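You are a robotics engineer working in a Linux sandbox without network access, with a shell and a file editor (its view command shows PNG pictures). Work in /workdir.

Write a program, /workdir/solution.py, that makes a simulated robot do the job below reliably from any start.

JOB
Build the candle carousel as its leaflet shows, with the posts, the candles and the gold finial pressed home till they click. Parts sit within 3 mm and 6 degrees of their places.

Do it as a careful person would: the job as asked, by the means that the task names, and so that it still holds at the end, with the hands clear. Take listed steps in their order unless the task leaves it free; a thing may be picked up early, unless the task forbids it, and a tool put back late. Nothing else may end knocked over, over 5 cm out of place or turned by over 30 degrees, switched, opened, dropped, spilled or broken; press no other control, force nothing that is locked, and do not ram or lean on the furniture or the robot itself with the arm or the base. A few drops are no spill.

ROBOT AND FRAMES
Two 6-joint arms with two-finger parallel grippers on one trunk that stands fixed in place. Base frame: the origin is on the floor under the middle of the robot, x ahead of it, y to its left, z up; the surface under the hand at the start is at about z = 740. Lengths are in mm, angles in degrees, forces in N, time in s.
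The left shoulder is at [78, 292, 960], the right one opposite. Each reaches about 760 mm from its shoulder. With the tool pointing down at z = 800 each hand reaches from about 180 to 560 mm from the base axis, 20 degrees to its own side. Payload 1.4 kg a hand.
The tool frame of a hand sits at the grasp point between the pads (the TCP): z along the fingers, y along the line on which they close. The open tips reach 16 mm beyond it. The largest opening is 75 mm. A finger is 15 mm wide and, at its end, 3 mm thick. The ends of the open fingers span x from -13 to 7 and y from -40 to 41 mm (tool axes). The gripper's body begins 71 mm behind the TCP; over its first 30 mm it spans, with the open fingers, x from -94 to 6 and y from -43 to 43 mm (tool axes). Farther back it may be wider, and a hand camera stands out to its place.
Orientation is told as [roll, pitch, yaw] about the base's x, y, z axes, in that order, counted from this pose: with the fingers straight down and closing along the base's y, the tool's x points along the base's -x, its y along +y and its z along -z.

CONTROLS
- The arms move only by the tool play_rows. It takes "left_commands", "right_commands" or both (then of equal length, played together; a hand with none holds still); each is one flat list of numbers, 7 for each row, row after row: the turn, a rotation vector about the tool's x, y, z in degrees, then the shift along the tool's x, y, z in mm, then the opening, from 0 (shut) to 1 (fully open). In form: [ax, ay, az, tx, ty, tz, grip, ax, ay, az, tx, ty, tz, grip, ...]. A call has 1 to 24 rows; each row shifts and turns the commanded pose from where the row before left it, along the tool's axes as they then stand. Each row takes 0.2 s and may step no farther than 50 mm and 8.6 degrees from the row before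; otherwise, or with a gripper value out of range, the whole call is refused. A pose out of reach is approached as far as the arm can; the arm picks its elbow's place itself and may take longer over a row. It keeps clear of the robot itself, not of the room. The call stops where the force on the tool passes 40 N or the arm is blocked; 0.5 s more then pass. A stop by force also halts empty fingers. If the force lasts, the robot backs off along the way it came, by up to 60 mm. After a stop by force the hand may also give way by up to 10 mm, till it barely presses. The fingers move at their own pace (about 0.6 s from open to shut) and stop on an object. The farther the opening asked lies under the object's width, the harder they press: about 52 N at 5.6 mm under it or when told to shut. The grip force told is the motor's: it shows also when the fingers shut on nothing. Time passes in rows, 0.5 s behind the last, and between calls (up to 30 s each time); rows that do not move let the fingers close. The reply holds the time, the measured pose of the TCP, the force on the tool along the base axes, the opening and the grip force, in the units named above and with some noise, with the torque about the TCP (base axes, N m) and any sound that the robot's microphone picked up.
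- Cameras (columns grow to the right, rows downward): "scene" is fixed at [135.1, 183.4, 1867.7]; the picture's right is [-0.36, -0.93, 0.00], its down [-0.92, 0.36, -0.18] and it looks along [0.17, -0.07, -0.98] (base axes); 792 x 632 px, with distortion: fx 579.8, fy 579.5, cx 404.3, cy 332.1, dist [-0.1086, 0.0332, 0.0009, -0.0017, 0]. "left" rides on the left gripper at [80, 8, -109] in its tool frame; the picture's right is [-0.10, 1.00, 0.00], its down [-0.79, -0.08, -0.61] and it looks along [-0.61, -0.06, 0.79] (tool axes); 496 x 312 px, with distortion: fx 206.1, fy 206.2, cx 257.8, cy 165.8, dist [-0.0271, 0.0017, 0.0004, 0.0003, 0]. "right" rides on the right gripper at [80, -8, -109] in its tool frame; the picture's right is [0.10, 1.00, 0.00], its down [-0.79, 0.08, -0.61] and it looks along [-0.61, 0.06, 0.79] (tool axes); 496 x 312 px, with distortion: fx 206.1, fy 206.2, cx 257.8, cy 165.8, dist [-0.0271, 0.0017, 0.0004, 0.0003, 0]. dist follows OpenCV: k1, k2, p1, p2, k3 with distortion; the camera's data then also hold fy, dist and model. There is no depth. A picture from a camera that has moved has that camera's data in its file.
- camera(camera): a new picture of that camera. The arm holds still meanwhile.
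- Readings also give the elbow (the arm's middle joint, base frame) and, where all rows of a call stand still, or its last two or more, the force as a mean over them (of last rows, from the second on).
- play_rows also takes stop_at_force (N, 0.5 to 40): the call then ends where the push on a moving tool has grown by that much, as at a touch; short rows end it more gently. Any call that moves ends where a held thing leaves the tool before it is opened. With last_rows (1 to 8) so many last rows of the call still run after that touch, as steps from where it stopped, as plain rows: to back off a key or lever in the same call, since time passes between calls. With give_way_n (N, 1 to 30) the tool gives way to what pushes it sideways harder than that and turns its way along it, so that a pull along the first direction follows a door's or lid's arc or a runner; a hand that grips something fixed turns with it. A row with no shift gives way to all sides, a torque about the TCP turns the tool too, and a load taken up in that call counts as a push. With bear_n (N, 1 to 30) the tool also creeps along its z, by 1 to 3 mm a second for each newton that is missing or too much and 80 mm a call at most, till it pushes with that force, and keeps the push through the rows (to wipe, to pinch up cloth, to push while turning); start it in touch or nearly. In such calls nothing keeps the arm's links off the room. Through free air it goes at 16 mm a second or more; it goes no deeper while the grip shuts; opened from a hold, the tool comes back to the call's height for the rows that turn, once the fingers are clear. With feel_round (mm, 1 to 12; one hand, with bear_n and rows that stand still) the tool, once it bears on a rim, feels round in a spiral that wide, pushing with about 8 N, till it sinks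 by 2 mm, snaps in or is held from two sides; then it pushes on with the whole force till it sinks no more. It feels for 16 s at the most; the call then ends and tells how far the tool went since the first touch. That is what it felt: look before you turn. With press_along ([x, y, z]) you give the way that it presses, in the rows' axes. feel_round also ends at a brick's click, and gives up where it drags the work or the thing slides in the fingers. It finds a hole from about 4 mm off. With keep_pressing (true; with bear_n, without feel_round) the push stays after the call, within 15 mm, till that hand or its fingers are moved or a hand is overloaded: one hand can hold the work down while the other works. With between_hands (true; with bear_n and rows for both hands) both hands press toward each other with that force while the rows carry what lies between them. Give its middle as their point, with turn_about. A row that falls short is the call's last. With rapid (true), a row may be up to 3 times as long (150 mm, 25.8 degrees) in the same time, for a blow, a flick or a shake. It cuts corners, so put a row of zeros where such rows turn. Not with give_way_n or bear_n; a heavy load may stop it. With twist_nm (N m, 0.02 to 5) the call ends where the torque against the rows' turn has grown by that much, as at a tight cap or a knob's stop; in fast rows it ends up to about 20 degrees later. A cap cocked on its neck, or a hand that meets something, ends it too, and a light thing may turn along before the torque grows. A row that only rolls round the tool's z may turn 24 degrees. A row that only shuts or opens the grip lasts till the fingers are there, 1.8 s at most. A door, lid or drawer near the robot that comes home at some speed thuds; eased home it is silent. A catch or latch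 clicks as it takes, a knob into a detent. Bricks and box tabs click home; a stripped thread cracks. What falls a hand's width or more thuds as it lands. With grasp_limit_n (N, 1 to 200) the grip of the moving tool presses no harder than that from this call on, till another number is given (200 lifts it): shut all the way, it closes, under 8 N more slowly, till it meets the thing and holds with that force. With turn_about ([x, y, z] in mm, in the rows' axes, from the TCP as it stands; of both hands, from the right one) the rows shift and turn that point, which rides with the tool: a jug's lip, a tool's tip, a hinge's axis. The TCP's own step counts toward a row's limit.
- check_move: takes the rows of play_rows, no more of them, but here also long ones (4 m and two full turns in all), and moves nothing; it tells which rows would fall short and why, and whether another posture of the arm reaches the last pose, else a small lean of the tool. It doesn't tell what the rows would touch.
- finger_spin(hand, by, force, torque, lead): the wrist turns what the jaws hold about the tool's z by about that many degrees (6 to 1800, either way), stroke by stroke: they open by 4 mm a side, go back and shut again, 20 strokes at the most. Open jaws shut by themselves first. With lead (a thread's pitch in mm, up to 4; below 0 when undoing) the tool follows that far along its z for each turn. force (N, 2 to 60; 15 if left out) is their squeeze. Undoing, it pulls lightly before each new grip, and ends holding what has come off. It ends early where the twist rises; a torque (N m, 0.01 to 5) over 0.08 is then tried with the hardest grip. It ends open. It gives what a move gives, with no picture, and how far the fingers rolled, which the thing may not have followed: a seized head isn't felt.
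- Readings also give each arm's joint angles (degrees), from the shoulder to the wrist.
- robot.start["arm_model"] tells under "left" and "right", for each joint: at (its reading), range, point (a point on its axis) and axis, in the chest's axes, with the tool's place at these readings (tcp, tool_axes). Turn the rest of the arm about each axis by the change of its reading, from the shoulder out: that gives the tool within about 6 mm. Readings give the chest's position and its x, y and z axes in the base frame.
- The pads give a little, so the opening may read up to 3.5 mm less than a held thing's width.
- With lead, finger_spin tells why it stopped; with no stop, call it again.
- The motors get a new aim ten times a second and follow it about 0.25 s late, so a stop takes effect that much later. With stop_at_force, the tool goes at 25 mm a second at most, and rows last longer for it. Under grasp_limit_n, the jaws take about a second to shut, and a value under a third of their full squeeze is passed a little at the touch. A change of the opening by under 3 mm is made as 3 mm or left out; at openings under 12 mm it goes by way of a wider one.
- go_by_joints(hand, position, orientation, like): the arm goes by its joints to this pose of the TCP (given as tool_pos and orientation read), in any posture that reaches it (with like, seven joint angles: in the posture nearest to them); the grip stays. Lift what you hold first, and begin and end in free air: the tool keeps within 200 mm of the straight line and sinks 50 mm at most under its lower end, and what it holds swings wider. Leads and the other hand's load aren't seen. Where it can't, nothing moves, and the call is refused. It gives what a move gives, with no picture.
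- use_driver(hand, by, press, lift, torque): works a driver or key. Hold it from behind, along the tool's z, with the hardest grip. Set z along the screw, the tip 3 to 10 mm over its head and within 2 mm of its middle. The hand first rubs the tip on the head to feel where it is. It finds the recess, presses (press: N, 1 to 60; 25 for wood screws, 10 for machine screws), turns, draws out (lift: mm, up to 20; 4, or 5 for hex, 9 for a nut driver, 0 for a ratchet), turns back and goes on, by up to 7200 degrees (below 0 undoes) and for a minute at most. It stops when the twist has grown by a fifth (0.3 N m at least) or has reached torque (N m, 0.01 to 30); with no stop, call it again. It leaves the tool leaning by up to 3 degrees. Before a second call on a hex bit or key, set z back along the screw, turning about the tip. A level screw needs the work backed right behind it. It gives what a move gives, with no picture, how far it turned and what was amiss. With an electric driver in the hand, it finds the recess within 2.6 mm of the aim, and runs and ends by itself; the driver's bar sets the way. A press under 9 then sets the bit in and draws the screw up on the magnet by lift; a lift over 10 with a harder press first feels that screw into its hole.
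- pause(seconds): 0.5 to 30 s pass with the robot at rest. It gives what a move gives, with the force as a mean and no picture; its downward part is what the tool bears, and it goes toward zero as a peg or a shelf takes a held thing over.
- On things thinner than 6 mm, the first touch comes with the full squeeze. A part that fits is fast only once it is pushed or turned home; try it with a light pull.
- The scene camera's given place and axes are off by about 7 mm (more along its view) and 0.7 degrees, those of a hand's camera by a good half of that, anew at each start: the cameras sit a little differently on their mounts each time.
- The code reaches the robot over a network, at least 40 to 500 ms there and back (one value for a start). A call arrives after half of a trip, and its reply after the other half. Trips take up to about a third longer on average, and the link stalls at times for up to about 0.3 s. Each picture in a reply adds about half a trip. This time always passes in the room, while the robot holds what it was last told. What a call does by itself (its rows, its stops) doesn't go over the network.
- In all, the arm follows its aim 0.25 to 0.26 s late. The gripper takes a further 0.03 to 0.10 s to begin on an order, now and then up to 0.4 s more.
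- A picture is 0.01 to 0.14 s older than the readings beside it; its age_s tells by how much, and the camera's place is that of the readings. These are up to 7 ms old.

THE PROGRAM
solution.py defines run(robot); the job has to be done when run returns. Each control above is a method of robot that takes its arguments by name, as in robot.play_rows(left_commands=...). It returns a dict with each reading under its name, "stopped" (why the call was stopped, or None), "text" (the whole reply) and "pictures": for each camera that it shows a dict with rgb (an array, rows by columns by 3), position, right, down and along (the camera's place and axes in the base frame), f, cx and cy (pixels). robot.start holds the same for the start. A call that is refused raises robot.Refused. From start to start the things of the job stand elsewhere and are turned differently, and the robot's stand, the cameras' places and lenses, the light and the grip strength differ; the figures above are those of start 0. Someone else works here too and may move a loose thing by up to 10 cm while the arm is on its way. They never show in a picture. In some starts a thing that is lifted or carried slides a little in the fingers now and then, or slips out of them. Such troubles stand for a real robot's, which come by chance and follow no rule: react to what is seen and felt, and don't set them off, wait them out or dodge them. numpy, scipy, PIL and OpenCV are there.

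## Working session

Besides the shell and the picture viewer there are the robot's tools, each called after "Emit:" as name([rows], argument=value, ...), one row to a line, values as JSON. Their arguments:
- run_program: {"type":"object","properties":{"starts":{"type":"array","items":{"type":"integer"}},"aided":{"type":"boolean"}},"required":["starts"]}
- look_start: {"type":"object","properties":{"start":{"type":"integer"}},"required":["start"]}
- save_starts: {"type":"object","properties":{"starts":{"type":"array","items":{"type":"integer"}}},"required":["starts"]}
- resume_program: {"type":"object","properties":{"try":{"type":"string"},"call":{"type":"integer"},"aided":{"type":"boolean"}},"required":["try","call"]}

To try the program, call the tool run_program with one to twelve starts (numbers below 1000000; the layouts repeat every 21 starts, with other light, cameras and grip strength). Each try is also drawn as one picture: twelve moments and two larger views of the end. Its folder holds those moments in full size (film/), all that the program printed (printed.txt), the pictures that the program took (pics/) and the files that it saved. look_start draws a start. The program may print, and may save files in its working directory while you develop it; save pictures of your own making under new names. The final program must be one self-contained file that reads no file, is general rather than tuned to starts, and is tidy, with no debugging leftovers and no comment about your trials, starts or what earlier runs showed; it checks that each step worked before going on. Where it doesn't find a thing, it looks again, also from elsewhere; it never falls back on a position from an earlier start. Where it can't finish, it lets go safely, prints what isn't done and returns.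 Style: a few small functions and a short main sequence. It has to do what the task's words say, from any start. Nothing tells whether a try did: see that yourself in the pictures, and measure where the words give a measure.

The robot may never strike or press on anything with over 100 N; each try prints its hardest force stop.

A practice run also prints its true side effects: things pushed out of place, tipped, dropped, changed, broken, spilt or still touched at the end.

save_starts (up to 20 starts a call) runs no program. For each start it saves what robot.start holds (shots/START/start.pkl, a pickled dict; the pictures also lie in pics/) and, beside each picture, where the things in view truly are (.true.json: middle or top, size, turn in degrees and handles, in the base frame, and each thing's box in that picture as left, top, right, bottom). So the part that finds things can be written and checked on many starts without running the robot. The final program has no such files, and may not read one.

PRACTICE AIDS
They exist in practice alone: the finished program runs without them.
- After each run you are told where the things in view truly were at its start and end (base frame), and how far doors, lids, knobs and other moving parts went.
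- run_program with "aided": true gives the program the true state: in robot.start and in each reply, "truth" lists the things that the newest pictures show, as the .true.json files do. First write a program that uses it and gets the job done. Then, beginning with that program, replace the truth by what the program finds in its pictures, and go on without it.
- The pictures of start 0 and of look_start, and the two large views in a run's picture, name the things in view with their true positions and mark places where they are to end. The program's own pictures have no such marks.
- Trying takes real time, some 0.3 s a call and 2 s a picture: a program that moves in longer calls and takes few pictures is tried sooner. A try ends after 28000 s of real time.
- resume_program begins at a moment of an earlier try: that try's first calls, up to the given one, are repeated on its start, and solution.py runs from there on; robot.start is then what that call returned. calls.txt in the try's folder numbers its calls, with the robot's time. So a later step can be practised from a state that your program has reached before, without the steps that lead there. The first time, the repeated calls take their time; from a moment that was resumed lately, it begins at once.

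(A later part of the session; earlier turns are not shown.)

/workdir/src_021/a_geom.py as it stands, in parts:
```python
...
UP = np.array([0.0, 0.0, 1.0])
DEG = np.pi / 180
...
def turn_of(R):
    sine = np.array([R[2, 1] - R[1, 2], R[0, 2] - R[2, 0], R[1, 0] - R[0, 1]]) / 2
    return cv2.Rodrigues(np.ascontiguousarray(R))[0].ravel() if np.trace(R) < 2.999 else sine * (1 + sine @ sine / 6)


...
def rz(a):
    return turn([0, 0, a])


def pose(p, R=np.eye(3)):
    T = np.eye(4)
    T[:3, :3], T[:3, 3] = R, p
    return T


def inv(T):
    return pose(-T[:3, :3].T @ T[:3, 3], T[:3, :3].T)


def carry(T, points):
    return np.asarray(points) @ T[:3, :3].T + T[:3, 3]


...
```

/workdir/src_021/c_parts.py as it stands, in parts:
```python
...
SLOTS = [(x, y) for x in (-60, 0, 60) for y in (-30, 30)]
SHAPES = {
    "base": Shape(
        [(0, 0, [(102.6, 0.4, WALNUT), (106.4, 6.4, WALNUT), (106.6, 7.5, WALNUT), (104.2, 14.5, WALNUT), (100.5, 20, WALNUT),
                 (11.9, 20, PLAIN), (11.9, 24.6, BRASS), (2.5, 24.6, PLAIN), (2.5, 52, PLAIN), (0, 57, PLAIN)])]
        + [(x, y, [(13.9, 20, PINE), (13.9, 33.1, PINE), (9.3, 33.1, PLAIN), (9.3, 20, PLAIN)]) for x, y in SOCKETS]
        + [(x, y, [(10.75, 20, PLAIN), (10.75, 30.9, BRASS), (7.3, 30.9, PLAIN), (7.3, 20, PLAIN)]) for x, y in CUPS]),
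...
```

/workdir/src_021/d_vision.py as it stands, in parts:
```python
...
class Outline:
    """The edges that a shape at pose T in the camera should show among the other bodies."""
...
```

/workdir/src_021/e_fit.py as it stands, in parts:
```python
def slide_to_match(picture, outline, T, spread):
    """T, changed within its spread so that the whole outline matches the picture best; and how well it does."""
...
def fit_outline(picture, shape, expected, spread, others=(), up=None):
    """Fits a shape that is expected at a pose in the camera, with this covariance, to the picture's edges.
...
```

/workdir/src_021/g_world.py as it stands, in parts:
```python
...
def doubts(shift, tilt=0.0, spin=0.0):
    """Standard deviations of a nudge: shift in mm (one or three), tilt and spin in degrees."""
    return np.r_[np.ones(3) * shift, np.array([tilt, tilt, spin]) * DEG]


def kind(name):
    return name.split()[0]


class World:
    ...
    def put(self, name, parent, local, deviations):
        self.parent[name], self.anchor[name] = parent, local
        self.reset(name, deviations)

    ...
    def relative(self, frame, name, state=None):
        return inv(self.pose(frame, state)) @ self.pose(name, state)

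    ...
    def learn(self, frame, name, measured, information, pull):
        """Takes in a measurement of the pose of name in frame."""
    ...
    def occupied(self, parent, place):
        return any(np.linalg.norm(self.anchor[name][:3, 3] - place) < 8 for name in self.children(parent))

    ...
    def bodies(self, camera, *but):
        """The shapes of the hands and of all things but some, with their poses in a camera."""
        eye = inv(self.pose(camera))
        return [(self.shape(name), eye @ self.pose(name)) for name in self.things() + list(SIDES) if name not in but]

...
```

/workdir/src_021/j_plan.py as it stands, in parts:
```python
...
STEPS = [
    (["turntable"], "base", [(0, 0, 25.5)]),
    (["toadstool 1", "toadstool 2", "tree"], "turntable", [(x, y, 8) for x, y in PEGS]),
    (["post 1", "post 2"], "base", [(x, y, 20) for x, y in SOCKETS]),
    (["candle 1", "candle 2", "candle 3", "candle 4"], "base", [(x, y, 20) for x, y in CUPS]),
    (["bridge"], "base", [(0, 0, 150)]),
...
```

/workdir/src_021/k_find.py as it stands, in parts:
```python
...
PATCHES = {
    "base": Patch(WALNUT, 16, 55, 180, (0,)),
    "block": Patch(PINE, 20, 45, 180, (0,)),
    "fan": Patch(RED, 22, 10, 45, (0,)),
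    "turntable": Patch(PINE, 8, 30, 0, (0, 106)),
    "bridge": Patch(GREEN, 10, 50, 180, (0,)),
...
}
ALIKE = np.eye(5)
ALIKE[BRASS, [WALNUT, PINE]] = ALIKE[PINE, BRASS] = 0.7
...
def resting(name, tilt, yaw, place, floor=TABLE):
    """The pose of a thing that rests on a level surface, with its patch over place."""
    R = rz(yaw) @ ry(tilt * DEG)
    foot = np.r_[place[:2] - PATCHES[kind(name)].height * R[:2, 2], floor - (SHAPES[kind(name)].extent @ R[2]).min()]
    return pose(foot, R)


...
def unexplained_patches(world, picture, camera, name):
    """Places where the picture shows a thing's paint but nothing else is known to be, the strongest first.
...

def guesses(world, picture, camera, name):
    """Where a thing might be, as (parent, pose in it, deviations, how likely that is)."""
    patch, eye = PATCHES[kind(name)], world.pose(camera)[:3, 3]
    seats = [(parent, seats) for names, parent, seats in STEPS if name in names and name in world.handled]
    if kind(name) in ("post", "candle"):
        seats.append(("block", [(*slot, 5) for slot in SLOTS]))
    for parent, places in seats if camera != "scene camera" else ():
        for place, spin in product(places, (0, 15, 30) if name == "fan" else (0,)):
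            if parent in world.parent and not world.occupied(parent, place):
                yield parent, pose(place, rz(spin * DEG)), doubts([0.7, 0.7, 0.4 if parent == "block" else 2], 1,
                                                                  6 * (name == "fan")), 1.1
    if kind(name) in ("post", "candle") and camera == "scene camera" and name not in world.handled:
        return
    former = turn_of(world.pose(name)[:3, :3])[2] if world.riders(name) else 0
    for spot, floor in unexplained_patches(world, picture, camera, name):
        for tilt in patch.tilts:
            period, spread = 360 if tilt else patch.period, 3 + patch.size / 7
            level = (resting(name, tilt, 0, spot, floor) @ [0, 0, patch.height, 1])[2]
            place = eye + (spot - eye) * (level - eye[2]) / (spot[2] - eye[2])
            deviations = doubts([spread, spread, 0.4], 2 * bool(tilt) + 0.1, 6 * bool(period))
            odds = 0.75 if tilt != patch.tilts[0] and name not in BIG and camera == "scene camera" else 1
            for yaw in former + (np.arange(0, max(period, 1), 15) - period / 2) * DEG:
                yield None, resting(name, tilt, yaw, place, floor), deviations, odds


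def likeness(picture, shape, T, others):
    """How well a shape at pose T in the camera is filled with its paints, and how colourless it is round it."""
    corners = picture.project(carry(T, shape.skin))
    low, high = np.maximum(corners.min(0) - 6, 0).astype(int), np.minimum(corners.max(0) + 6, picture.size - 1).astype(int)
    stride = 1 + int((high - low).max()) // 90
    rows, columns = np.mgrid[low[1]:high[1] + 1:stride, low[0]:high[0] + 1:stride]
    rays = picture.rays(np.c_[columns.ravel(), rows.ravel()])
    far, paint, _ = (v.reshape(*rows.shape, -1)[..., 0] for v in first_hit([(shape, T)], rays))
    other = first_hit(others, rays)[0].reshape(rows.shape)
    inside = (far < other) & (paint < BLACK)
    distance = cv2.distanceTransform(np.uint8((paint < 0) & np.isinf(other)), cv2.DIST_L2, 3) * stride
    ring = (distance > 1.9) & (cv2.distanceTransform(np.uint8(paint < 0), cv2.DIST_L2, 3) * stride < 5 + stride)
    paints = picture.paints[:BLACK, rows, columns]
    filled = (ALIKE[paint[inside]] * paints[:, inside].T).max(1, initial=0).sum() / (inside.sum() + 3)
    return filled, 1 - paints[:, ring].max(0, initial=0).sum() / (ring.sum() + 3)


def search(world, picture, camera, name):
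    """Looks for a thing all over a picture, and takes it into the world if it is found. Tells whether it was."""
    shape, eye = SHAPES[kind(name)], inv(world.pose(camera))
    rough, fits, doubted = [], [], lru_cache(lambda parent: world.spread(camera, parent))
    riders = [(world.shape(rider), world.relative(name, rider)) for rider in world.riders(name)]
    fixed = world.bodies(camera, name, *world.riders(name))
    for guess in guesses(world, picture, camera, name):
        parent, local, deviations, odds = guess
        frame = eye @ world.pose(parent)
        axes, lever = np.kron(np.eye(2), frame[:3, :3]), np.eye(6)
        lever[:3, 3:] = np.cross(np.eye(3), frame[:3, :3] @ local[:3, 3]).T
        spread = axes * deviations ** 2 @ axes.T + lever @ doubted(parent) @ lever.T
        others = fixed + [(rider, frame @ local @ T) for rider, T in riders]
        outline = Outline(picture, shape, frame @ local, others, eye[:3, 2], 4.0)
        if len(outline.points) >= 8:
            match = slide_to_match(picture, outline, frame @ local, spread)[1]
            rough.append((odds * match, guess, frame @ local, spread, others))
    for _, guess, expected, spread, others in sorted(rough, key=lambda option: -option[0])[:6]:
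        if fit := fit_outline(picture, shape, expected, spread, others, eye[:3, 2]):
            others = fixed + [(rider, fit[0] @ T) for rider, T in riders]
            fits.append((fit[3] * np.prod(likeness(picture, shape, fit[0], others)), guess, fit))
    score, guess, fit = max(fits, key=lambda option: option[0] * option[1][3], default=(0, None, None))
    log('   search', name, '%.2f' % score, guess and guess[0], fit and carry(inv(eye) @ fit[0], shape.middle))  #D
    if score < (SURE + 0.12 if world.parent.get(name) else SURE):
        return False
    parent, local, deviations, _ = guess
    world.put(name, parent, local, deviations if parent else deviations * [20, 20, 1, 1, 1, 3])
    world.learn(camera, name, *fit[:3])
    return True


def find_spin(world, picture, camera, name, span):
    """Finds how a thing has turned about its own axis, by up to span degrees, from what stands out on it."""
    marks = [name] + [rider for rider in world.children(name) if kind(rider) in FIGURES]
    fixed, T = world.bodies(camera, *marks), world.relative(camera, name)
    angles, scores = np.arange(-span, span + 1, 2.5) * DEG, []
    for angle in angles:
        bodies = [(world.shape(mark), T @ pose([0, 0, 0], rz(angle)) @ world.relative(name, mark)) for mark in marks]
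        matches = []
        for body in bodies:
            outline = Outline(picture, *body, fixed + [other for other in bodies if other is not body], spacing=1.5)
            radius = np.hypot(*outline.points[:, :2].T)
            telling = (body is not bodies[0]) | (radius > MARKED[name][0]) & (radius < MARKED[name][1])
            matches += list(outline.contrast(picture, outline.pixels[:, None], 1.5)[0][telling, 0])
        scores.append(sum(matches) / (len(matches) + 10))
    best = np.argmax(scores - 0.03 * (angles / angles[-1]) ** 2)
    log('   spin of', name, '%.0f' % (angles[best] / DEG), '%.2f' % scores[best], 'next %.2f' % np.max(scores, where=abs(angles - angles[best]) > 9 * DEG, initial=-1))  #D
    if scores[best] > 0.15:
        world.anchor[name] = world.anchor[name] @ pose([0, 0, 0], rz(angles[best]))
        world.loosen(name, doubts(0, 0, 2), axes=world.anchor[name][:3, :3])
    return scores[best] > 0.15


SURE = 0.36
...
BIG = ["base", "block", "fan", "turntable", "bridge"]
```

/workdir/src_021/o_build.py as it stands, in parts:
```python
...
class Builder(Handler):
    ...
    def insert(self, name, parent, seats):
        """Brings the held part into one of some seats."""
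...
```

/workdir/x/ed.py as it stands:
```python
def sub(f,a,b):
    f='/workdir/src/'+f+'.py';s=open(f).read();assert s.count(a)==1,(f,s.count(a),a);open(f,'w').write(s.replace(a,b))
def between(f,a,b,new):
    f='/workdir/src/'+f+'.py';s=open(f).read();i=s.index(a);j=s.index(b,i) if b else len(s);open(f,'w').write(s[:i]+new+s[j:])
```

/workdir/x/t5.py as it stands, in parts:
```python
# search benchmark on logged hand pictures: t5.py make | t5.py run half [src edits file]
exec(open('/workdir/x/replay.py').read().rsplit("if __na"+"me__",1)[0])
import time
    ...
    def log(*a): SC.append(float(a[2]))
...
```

```bash
cd /workdir && cat > /tmp/e.py <<'EOF'
import sys;sys.path.insert(0,'/workdir/x')
from ed import *
between('k_find',"def guesses","def likeness",'''def seat_guesses(world, name):
    """The free seats and holes in which a part might stand."""
    homes = [(parent, seats) for names, parent, seats in STEPS if name in names and name in world.handled]
    if kind(name) in ("post", "candle"):
        homes.append(("block", [(*slot, 5) for slot in SLOTS]))
    for parent, seats in homes:
        deviations = doubts([0.7, 0.7, 0.4 if parent == "block" else 2], 1, 6 * (name == "fan"))
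        for seat, spin in product(seats, (0, 15, 30) if name == "fan" else (0,)):
            if parent in world.parent and not world.occupied(parent, seat):
                yield Guess(parent, pose(seat, rz(spin * DEG)), deviations, 1.5)


def free_guesses(world, picture, camera, name):
    """The poses in which a thing might rest where a picture shows its paint."""
    patch, eye = PATCHES[kind(name)], world.pose(camera)[:3, 3]
    former = turn_of(world.pose(name)[:3, :3])[2] if world.riders(name) else 0
    for spot, floor in unexplained_patches(world, picture, camera, name):
        for tilt in patch.tilts:
            period, spread = 360 if tilt else patch.period, 3 + patch.size / 7
            level = (resting(name, tilt, 0, spot, floor) @ [0, 0, patch.height, 1])[2]
            place = eye + (spot - eye) * (level - eye[2]) / (spot[2] - eye[2])
            deviations = doubts([spread, spread, 0.4], 2 * bool(tilt) + 0.1, 6 * bool(period))
            for yaw in former + (np.arange(0, max(period, 1), 15) - period / 2) * DEG:
                yield Guess(None, resting(name, tilt, yaw, place, floor), deviations,
                            1 if tilt == patch.tilts[0] else 0.95 if name in BIG else 0.8)


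''')
between('k_find',"def search","def find_spin",'''def search(world, picture, camera, name):
    """Looks for a thing all over a picture, and takes it into the world if it is found. Tells whether it was."""
    shape, eye, from_afar = SHAPES[kind(name)], inv(world.pose(camera)), camera == "scene camera"
    riders = [(world.shape(rider), world.relative(name, rider)) for rider in world.riders(name)]
    fixed, doubted = world.bodies(camera, name, *world.riders(name)), lru_cache(lambda parent: world.spread(camera, parent))

    def staged(guess):
        frame = eye @ world.pose(guess.parent)
        axes, lever, T = np.kron(np.eye(2), frame[:3, :3]), np.eye(6), frame @ guess.local
        lever[:3, 3:] = np.cross(np.eye(3), T[:3, 3] - frame[:3, 3]).T
        spread = axes * guess.deviations ** 2 @ axes.T + lever @ doubted(guess.parent) @ lever.T
        return T, spread, fixed + [(rider, T @ L) for rider, L in riders]

    def roughly(guess):
        T, spread, others = staged(guess)
        outline = Outline(picture, shape, T, others, eye[:3, 2], 4.0)
        return slide_to_match(picture, outline, T, spread)[1] if len(outline.points) >= 8 else -1

    def closely(guess):
        fit = fit_outline(picture, shape, *staged(guess), eye[:3, 2])
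        others = fit and fixed + [(rider, fit[0] @ L) for rider, L in riders]
        return fit[3] * np.prod(likeness(picture, shape, fit[0], others)) if fit else 0, guess, fit

    def moved(guess, T, angle):
        """The guess, brought to where a fit has ended and turned on the spot."""
        P, height = inv(eye) @ T, PATCHES[kind(name)].height * UP
        R = rz(angle + turn_of(P[:3, :3] @ guess.local[:3, :3].T)[2]) @ guess.local[:3, :3]
        return guess._replace(local=pose(np.r_[(carry(P, height) - R @ height)[:2], guess.local[2, 3]], R))

    guesses = [] if from_afar else list(seat_guesses(world, name))
    if not from_afar or name in world.handled or kind(name) not in ("post", "candle"):
        guesses += free_guesses(world, picture, camera, name)
    fits, taken = [], Counter()
    for guess in sorted(guesses, key=roughly, reverse=True):
        taken[guess.odds] += 1
        if taken[guess.odds] <= 5:
            fits.append(closely(guess))
    for score, guess, fit in sorted(fits, key=lambda option: -option[0])[:2]:
        if score > 0.12 and guess.parent is None:
            fits += [closely(moved(guess, fit[0], angle * DEG)) for angle in ((0, -12, 12) if guess.deviations[5] else (0,))]
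    score, guess, fit = max(fits, key=lambda option: option[0] * option[1].odds * (option[0] > SURE), default=(0, 0, 0))
    log('   search', name, '%.2f' % max(score, *(f[0] for f in fits), 0) if score < SURE else '%.2f' % score, guess and guess[0], fit and carry(inv(eye) @ fit[0], shape.middle))  #D
    if score > SURE:
        world.put(name, guess.parent, guess.local, guess.deviations * (1 if guess.parent else [20, 20, 1, 1, 1, 3]))
        world.learn(camera, name, *fit[:3])
    return score > SURE


''')
sub('k_find','ALIKE = np.eye(5)','Guess = namedtuple("Guess", "parent local deviations odds")\nALIKE = np.eye(5)')
sub('k_find','guess.deviations * (1 if guess.parent else [20, 20, 1, 1, 1, 3]))','guess.deviations * ([1] if guess.parent else [20, 20, 1, 1, 1, 3]))')
EOF
python3 /tmp/e.py; python3 x/t5.py run 0 & python3 x/t5.py run 1; wait
```

```text
finial 29 ok 23 score [0.41 0.57 0.7 ] wrong18 0.69 10:31 d294; miss 0.15 16:105 d284; wrong60 0.53 20:31 d357; wrong159 0.37 4:14 d313; miss 0.30 4:16 d241; wrong167 0.45 7:15 d369;
toadstool 6 ok 6 score [0.53 0.69 0.78]
tree 8 ok 8 score [0.59 0.6  0.68]
bridge 6 ok 1 score [0.93 0.93 0.93] miss 0.33 10:27 d378; miss 0.04 16:6 d392; miss 0.28 4:80 d304; miss 0.25 6:107 d229; miss 0.03 7:46 d328;
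fan 3 ok 3 score [0.49 0.55 0.63]
52s
finial 34 ok 27 score [0.44 0.52 0.69] wrong15 0.67 10:13 d378; wrong21 0.74 10:29 d364; wrong21 0.82 10:58 d316; miss 0.17 16:108 d310; wrong56 0.69 20:32 d353; wrong16 0.43 6:107 d367; wrong166 0.40 7:14 d381;
fan 3 ok 1 score [0.46 0.46 0.46] miss 0.32 10:10 d379; miss 0.27 10:16 d366;
bridge 4 ok 2 score [0.63 0.69 0.78] miss 0.29 10:24 d342; wrong0 0.40 4:79 d312;
toadstool 6 ok 5 score [0.45 0.71 0.79] wrong0 0.75 4:14 d226;
tree 5 ok 5 score [0.63 0.65 0.68]
turntable 1 ok 1 score [0.49 0.49 0.49]
56s
```

```bash
cd /workdir && ls && wc -l src/*.py && cat mk.py && cat x/r6.py && cat x/aid.py && cat x/ed.py
```

```text
build.py
mk.py
mont.py
pics
runs
shots
solution.py
src
src_020
src_021
src_021pre
start0
tab.py
v
x
    75 src/a_geom.py
   102 src/b_shape.py
    66 src/c_parts.py
   159 src/d_vision.py
    58 src/e_fit.py
    69 src/f_kin.py
   201 src/g_world.py
   148 src/h_arm.py
   113 src/i_room.py
   202 src/j_plan.py
   194 src/k_find.py
   166 src/l_shop.py
   151 src/m_work.py
   167 src/n_seat.py
   240 src/o_build.py
  2111 total
import sys,json,subprocess,glob
# mk.py runfile [start ...]: builds solution.py with the aids; TRUTH from the saved start of that layout
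args=sys.argv[1:];extra=['x/aid.py']
if len(args)>1:
    th={}
    for s in (int(args[1])%21,int(args[1])%21+21):
        for f in glob.glob(f'shots/{s}/pics/000_*.true.json'):
            for t in json.load(open(f))['things']: th[(t['name'],tuple(t['centre']))]={k:t[k] for k in('name','centre','yaw','tilt')}
    open('x/_truth.py','w').write('TRUTH='+repr(list(th.values()))+'\n');extra.append('x/_truth.py');print(len(th),'things')
subprocess.run(['python3','build.py']+extra+[args[0]])
class Overtime(Exception): pass
def run(robot):
    try:
        spy=Spy(robot);spy.Refused=robot.Refused
        builder=Builder(spy);builder.build();log('BUILT',spy.last.get('t'));builder.review();builder.build();builder.clear_hands();print('OPEN',[n for s in builder.open_steps() for n in s[0]])
    except Overtime: print('OVERTIME')
    except Exception:
        import traceback;traceback.print_exc(file=sys.stdout)
    finally: dump()
import pickle, time, sys
np.set_printoptions(precision=2,suppress=True,linewidth=170)
NAMES={'carousel base':'base','carousel turntable':'turntable','wooden fir tree':'tree','wooden toadstool':'toadstool','green bridge':'bridge','carousel fan wheel':'fan','turned post':'post','red carousel candle':'candle','gold finial':'finial','drilled storage block':'block'}
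LOG=[]
def put_truth(world,things,sd=.4):
    n={}
    for t in things:
        k=NAMES.get(t['name'])
        if not k: continue
        n[k]=n.get(k,0)+1;name=k+(f' {n[k]}' if k in('toadstool','post','candle') else '')
        if k=='finial':
            R=rz(t['yaw']*DEG)@ry(-t['tilt']*DEG);T=pose(np.array(t['centre'])-17*R[:,2],R)
        else: T=pose(t['centre'][:2]+[745 if k in('post','candle') else 740],rz((t['yaw']+30*(k=='turntable'))*DEG))
        world.put(name,None,T,doubts([sd,sd,.3],.1,.4))
def dump(name='log.pkl'): pickle.dump(LOG,open(name,'wb'))
class Spy:
    def __init__(s,robot): s.r=robot;s.start=robot.start;s.last=None;s.n=0
    def __getattr__(s,k):
        f=getattr(s.r,k)
        def g(**kw):
            s.last=f(**kw);s.n+=1
            h=heard(s.last)
            if (s.last.get('t') or 0)>1500: raise Overtime()
            if k=='camera' and 'heard' in h or 'thud' in h or 'left the' in h: log('   !!',h)
            return s.last
        return g
def D(v): return v/doubts(1,1,1)
def log(*words): print(*words,flush=True,file=open('log.txt','a'))
def view_pose(world,side,P,dist,yaw,tilt,elev):
    R=facing(yaw,tilt);ray=rz(yaw)@[np.cos(elev),0,-np.sin(elev)]
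    return pose(P-dist*ray-R@world.relative(side,side+' camera')[:3,3],R)
def heard(r): return ' / '.join(l for l in r['text'].split('\n') if not l.startswith(('left_','right_','chest','t:','stops so far','left joints','right joints')))
def freeze(S):
    W={k:v for k,v in vars(S.world).items() if k!='hands'}
    A={s:{k:v for k,v in vars(a).items() if k not in('robot','world','reply')} for s,a in S.arms.items()}
    return pickle.dumps((W,A,{k:v for k,v in vars(S).items() if k not in('robot','world','arms')}))
def thaw(S,blob):
    W,A,rest=pickle.loads(blob);vars(S.world).update(W);vars(S).update(rest)
    for s,a in S.arms.items(): vars(a).update(A[s]);S.world.hands[s]=hand_shape(s,round(a.width*4)/4)
def snap(S,side,tag,**k):
    W=S.world;cam=side+' camera';r=S.robot.last
    LOG.append(dict(tag=tag,side=side,pic=r['pictures'][side],truth=r.get('truth'),t=r.get('t'),call=S.robot.n,tints=list(W.tints[side]),cam=W.pose(cam),poses={n:W.pose(n) for n in W.things()+list(SIDES)},parents=dict(W.parent),opening={s:W.hands[s].extent[:4,1].max()*-2 for s in SIDES},**k))
def sub(f,a,b):
    f='/workdir/src/'+f+'.py';s=open(f).read();assert s.count(a)==1,(f,s.count(a),a);open(f,'w').write(s.replace(a,b))
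def between(f,a,b,new):
    f='/workdir/src/'+f+'.py';s=open(f).read();i=s.index(a);j=s.index(b,i) if b else len(s);open(f,'w').write(s[:i]+new+s[j:])
```

```bash
cd /workdir && cat src/a_geom.py src/b_shape.py src/c_parts.py
```

```text
from collections import Counter, namedtuple
from contextlib import suppress
from functools import cached_property, lru_cache
from itertools import product

import cv2
import numpy as np
from scipy.ndimage import gaussian_filter, gaussian_filter1d, maximum_filter
from scipy.sparse.csgraph import dijkstra
from scipy.spatial import ConvexHull, cKDTree

TABLE = 740.0
UP = np.array([0.0, 0.0, 1.0])
DEG = np.pi / 180


# ---------------------------------------------------------------- poses

def turn(vector):
    return cv2.Rodrigues(np.array(vector, float))[0]


def turn_of(R):
    sine = np.array([R[2, 1] - R[1, 2], R[0, 2] - R[2, 0], R[1, 0] - R[0, 1]]) / 2
    return cv2.Rodrigues(np.ascontiguousarray(R))[0].ravel() if np.trace(R) < 2.999 else sine * (1 + sine @ sine / 6)


def rx(a):
    return turn([a, 0, 0])


def ry(a):
    return turn([0, a, 0])


def rz(a):
    return turn([0, 0, a])


def pose(p, R=np.eye(3)):
    T = np.eye(4)
    T[:3, :3], T[:3, 3] = R, p
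    return T


def inv(T):
    return pose(-T[:3, :3].T @ T[:3, 3], T[:3, :3].T)


def carry(T, points):
    return np.asarray(points) @ T[:3, :3].T + T[:3, 3]


def nudged(T, v):
    """T shifted by v[:3] and turned about its origin by v[3:], both along the parent's axes."""
    return pose(T[:3, 3] + v[:3], turn(v[3:]) @ T[:3, :3])


def gap(A, B):
    """The nudge that takes pose A to pose B."""
    return np.r_[B[:3, 3] - A[:3, 3], turn_of(B[:3, :3] @ A[:3, :3].T)]


def lifted(T, height):
    return pose(T[:3, 3] + height * UP, T[:3, :3])


def unit(v):
    return v / (np.linalg.norm(v, axis=-1, keepdims=True) + 1e-12)


def swing(a, b):
    """The smallest rotation that takes direction a to direction b."""
    axis = np.cross(a, b)
    return turn(unit(axis) * np.arctan2(np.linalg.norm(axis), a @ b))


# ---------------------------------------------------------------- shapes

RED, GREEN, WALNUT, PINE, BRASS, BLACK, HOLE, PALE, PLAIN = range(9)


class Shape:
    """Turned bodies (x, y, profile of (r, z, paint)) and convex bodies (corners, paint).

    A profile runs from below, round the outside, to the top. PLAIN surfaces hide what lies
    behind them, but their own outline is not looked for."""

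    def __init__(self, lathes=(), hulls=()):
        self.cones = np.array([(x, y, *a[:2], *b[:2], a[2]) for x, y, profile in lathes
                               for a, b in zip(profile, profile[1:])], float).reshape(-1, 7)
        self.hulls, rims = [], []
        for corners, paint in hulls:
            hull = ConvexHull(np.array(corners, float))
            self.hulls.append((np.unique(hull.equations.round(5), axis=0), paint))
            for face, corner_ids in enumerate(hull.simplices):
                for k in range(3):
                    flat = hull.equations[face, :3] @ hull.equations[hull.neighbors[face, k], :3] > 0.9999
                    if not flat and paint != PLAIN:
                        a, b, c = hull.points[np.roll(corner_ids, -k - 1)]
                        rims.append(np.r_[a, b, c, hull.equations[face, :3], paint])
        self.rims = np.array(rims).reshape(-1, 13)
        ring = np.array([(1, 0), (0, 1), (-1, 0), (0, -1)])
        self.extent = np.vstack([np.c_[c[:2] + c[k] * ring, np.full(4, c[k + 1])] for c in self.cones for k in (2, 4)]
                                + [np.array(corners, float) for corners, _ in hulls])
        self.middle = (self.extent.min(0) + self.extent.max(0)) / 2
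        self.radius = np.linalg.norm(self.extent - self.middle, axis=1).max()

    @cached_property
    def skin(self):
        """Points that cover the surface, a few mm apart."""
        points = [np.c_[np.array(around(int(1.5 * r) + 1, r)) + (x, y), np.full(int(1.5 * r) + 1, z)]
                  for x, y, r0, z0, r1, z1, _ in self.cones
                  for r, z in np.linspace((r0, z0), (r1, z1), int(np.hypot(r1 - r0, z1 - z0) / 5) + 2)]
        for a, b, c in self.rims[:, :9].reshape(-1, 3, 3):
            for share in np.linspace(0, 1, int(np.linalg.norm(c - (a + b) / 2) / 5) + 2):
                points.append(c + share * (np.linspace(a, b, int(np.linalg.norm(b - a) / 5) + 2) - c))
        points = np.vstack(points)
        return points[np.unique((points / 4).round(), axis=0, return_index=True)[1]]

    def cast(self, eye, rays):
        """For unit rays from the eye: distance to the first surface, its paint and its normal."""
        far, paint, normal = np.full(len(rays), np.inf), np.full(len(rays), -1), np.zeros((len(rays), 3))
        if len(self.cones):
            x, y, r0, z0, r1, z1, paints = self.cones.T
            rise = np.where(abs(z1 - z0) < 0.01, 0.01, z1 - z0)
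            slope = (r1 - r0) / rise
            ox, oy, r, dr = eye[0] - x, eye[1] - y, r0 + slope * (eye[2] - z0), slope * rays[:, 2:]
            a = 1 - rays[:, 2:] ** 2 - dr * dr
            b = ox * rays[:, :1] + oy * rays[:, 1:2] - r * dr
            root = b * b - a * (ox * ox + oy * oy - r * r)
            t = (-b - np.sign(rise) * np.sqrt(abs(root))) / np.where(a == 0, 1e-12, a)
            along = (eye[2] + t * rays[:, 2:] - z0) / rise
            t[(root < 0) | (t < 0) | (along < 0) | (along > 1)] = np.inf
            k, far = t.argmin(1), t.min(1)
            hit = np.isfinite(far)
            k = k[hit]
            outward = unit(eye[:2] + far[hit, None] * rays[hit, :2] - self.cones[k, :2])
            paint[hit], normal[hit] = paints[k], unit(np.c_[outward * rise[k, None], (r0 - r1)[k]])
        for planes, hull_paint in self.hulls:
            rate = rays @ planes[:, :3].T
            t = -(planes[:, :3] @ eye + planes[:, 3]) / np.where(rate == 0, 1e-12, rate)
            enter = np.where(rate < 0, t, -np.inf)
            near = enter.max(1)
            hit = (near > 0) & (near < np.where(rate >= 0, t, np.inf).min(1)) & (near < far - 0.05)
            far[hit], paint[hit], normal[hit] = near[hit], hull_paint, planes[enter[hit].argmax(1), :3]
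        return far, paint, normal

    def borders(self, eye, step):
        """Points on the borders of the surfaces that face the eye: place, tangent, inward direction."""
        found = [np.zeros((0, 9))]
        for x, y, r0, z0, r1, z1, paint in self.cones:
            if paint == PLAIN:
                continue
            dr, dz = r1 - r0, z1 - z0
            distance, bearing = np.hypot(eye[0] - x, eye[1] - y), np.arctan2(eye[1] - y, eye[0] - x)
            for r, z, way in ((r0, z0, 1), (r1, z1, -1)):
                a = np.linspace(0, 2 * np.pi, max(8, int(2 * np.pi * r / step)) if r > 0 else 0, endpoint=False)
                a = a[dz * (distance * np.cos(a - bearing) - r) - dr * (eye[2] - z) > 0]
                c, s, one = np.cos(a), np.sin(a), np.ones(len(a))
                found.append(np.c_[x + r * c, y + r * s, z * one, -s, c, 0 * one, way * np.c_[dr * c, dr * s, dz * one]])
            grazing = (r0 + dr / dz * (eye[2] - z0)) / distance if dz > 0 else 1
            count = round(np.hypot(dr, dz) / step)
            if abs(grazing) < 1 and count:
                t = (np.arange(count)[:, None] + 0.5) / count
                for side in (-1, 1):
                    c, s = np.cos(bearing + side * np.arccos(grazing)), np.sin(bearing + side * np.arccos(grazing))
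                    line = np.array([dr * c, dr * s, dz])
                    found.append(np.c_[[x + r0 * c, y + r0 * s, z0] + t * line,
                                       np.tile(np.r_[line, -c, -s, 0], (count, 1))])
        for a, b, c, normal in self.rims[:, :12].reshape(-1, 4, 3):
            count = round(np.linalg.norm(b - a) / step)
            if normal @ (eye - a) > 0 and count:
                t = (np.arange(count)[:, None] + 0.5) / count
                found.append(np.c_[a + t * (b - a), np.tile(np.r_[b - a, c - a], (count, 1))])
        found = np.vstack(found)
        return found[:, :3], unit(found[:, 3:6]), unit(found[:, 6:])


def box(xs, ys, zs):
    return [(x, y, z) for x in xs for y in ys for z in zs]


def around(count, radius):
    return [(radius * np.cos(a), radius * np.sin(a)) for a in np.arange(count) * 2 * np.pi / count]


def blade(angle):
    corners = [(r, side * half, face) for r, half in ((11, 3.5), (69.9, 13)) for side in (-1, 1) for face in (-1, 1)]
    return (corners @ rx(24 * DEG).T + 7.1 * UP) @ rz(angle).T, PINE


SOCKETS = [(78, 0), (-78, 0)]
CUPS = [(58, 62), (58, -62), (-58, 62), (-58, -62)]
PEGS = around(3, 33)
SLOTS = [(x, y) for x in (-60, 0, 60) for y in (-30, 30)]

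SHAPES = {
    "base": Shape(
        [(0, 0, [(102.6, 0.4, WALNUT), (106.4, 6.4, WALNUT), (106.6, 7.5, WALNUT), (104.2, 14.5, WALNUT), (100.5, 20, WALNUT),
                 (11.9, 20, PLAIN), (11.9, 24.6, BRASS), (2.5, 24.6, PLAIN), (2.5, 52, PLAIN), (0, 57, PLAIN)])]
        + [(x, y, [(13.9, 20, PINE), (13.9, 33.1, PINE), (9.3, 33.1, PLAIN), (9.3, 20, PLAIN)]) for x, y in SOCKETS]
        + [(x, y, [(10.75, 20, PLAIN), (10.75, 30.9, BRASS), (7.3, 30.9, PLAIN), (7.3, 20, PLAIN)]) for x, y in CUPS]),
    "turntable": Shape(
        [(0, 0, [(0, 0, PLAIN), (53, 0, PLAIN), (53, 2.1, RED), (53, 7.5, PINE), (8.8, 7.5, PINE), (8.8, 74.3, PINE),
                 (5.95, 74.3, PINE), (5.95, 144.7, PINE), (3.45, 144.7, BRASS), (3.45, 177, BRASS), (1.8, 178.6, BRASS),
                 (0, 178.6, PLAIN)])]
        + [(x, y, [(2.8, 7.5, PINE), (2.8, 17, PLAIN), (0, 17.2, PLAIN)]) for x, y in PEGS]),
    "toadstool": Shape([(0, 0, [(0, 0.2, PLAIN), (9, 0.2, PALE), (9, 25.85, RED), (15, 25.85, RED), (15, 35.5, RED),
                                (11, 42.5, RED), (6.1, 44.4, RED), (0, 46.1, PLAIN)])]),
    "tree": Shape([(0, 0, [(0, 0, PLAIN), (11.75, 0, WALNUT), (11.75, 13.8, GREEN), (15.25, 13.8, GREEN),
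                           (15.25, 23.7, GREEN), (8.9, 30.8, GREEN), (12.9, 30.8, GREEN), (12.9, 39.9, GREEN),
                           (5.8, 46.75, GREEN), (8.95, 46.75, GREEN), (1.2, 61.5, GREEN), (0, 61.5, PLAIN)])]),
    "post": Shape([(0, 0, [(0, 0, PLAIN), (8.95, 0, PINE), (8.95, 29.85, PINE), (6.55, 35.8, PINE), (8.95, 41.75, PINE),
                           (6.55, 47.8, PINE), (8.95, 53.75, PINE), (8.95, 109.7, GREEN), (8.95, 115.8, PINE),
                           (8.95, 129.85, PINE), (3.9, 129.85, PINE), (3.9, 145, PINE), (3, 146, PINE), (0, 146, PLAIN)])]),
    "candle": Shape([(0, 0, [(0, 0.8, RED), (6.95, 0.8, RED), (6.95, 63.8, RED), (1.15, 71.3, PLAIN), (0, 71.3, PLAIN)])]),
    "bridge": Shape([(x, 0, [(r, 13.6, HOLE), (0, 13.6, PLAIN)]) for x, r in ((-78, 5), (0, 7.45), (78, 5))],
                    [(box((-95.85, 95.85), (-13.95, 13.95), (0, 13.5)), GREEN)]),
    "fan": Shape([(0, 0, [(0, 0.2, RED), (14.7, 0.2, RED), (14.7, 23.7, RED), (3.6, 23.7, PLAIN), (3.6, 5, PLAIN)])],
                 [blade(k * np.pi / 4) for k in range(8)]),
    "finial": Shape([(0, 0, [(0, 10, PLAIN), (3.7, 10, PLAIN), (3.7, -0.2, BRASS), (9.3, -0.2, BRASS), (9.3, 9.8, BRASS),
                             (10.5, 13, BRASS), (10.95, 17, BRASS), (10.65, 20.5, BRASS), (6.75, 24.4, BRASS),
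                             (2.9, 27.8, BRASS), (0.9, 33.7, BRASS), (0, 33.7, PLAIN)])]),
    "block": Shape(hulls=[(box((-85, 85), (-52.1, 52.1), (0, 22.4)), PINE)]),
}


@lru_cache(200)
def hand_shape(side, opening):
    """The gripper, in the tool's frame."""
    sign = 1 if side == "left" else -1
    tip = [(5.5, 0, 15), (5.5, 3, 15), (-4, 0, 14), (-4, 2, 14)]
    knee = [(5.5, 0, -14), (5.5, 6.8, -14), (-25, 0, -14), (-25, 2, -14)]
    shin = [(5.5, 0, -50), (5.5, 22.3, -50), (-51, 0, -50), (-51, 8, -50)]
    root = [(5.5, 0, -63), (5.5, 24, -54), (5.5, 25, -63), (-60, 0, -63), (-60, 10, -63)]
    hulls = [(np.array(corners) * [1, way, 1] + [0, way * opening / 2, 0], paint) for way in (-1, 1)
             for corners, paint in ((tip + knee, BLACK), (knee + shin, BLACK), (shin + root, PLAIN),
                                    (box((-94, 5.5), (0, 25), (-71, -63)), PLAIN))]
    hulls.append((box((-94, 5.5), (sign * (opening / 2 - 35), sign * opening / 2), (-76, -64)), PLAIN))
    hulls.append((box((-94, 6), (-43, 43), (-101, -74)), PLAIN))
    hulls.append((box((-75, -13), (-31, 31), (-190, -101)), PLAIN))
    return Shape(hulls=hulls)
```

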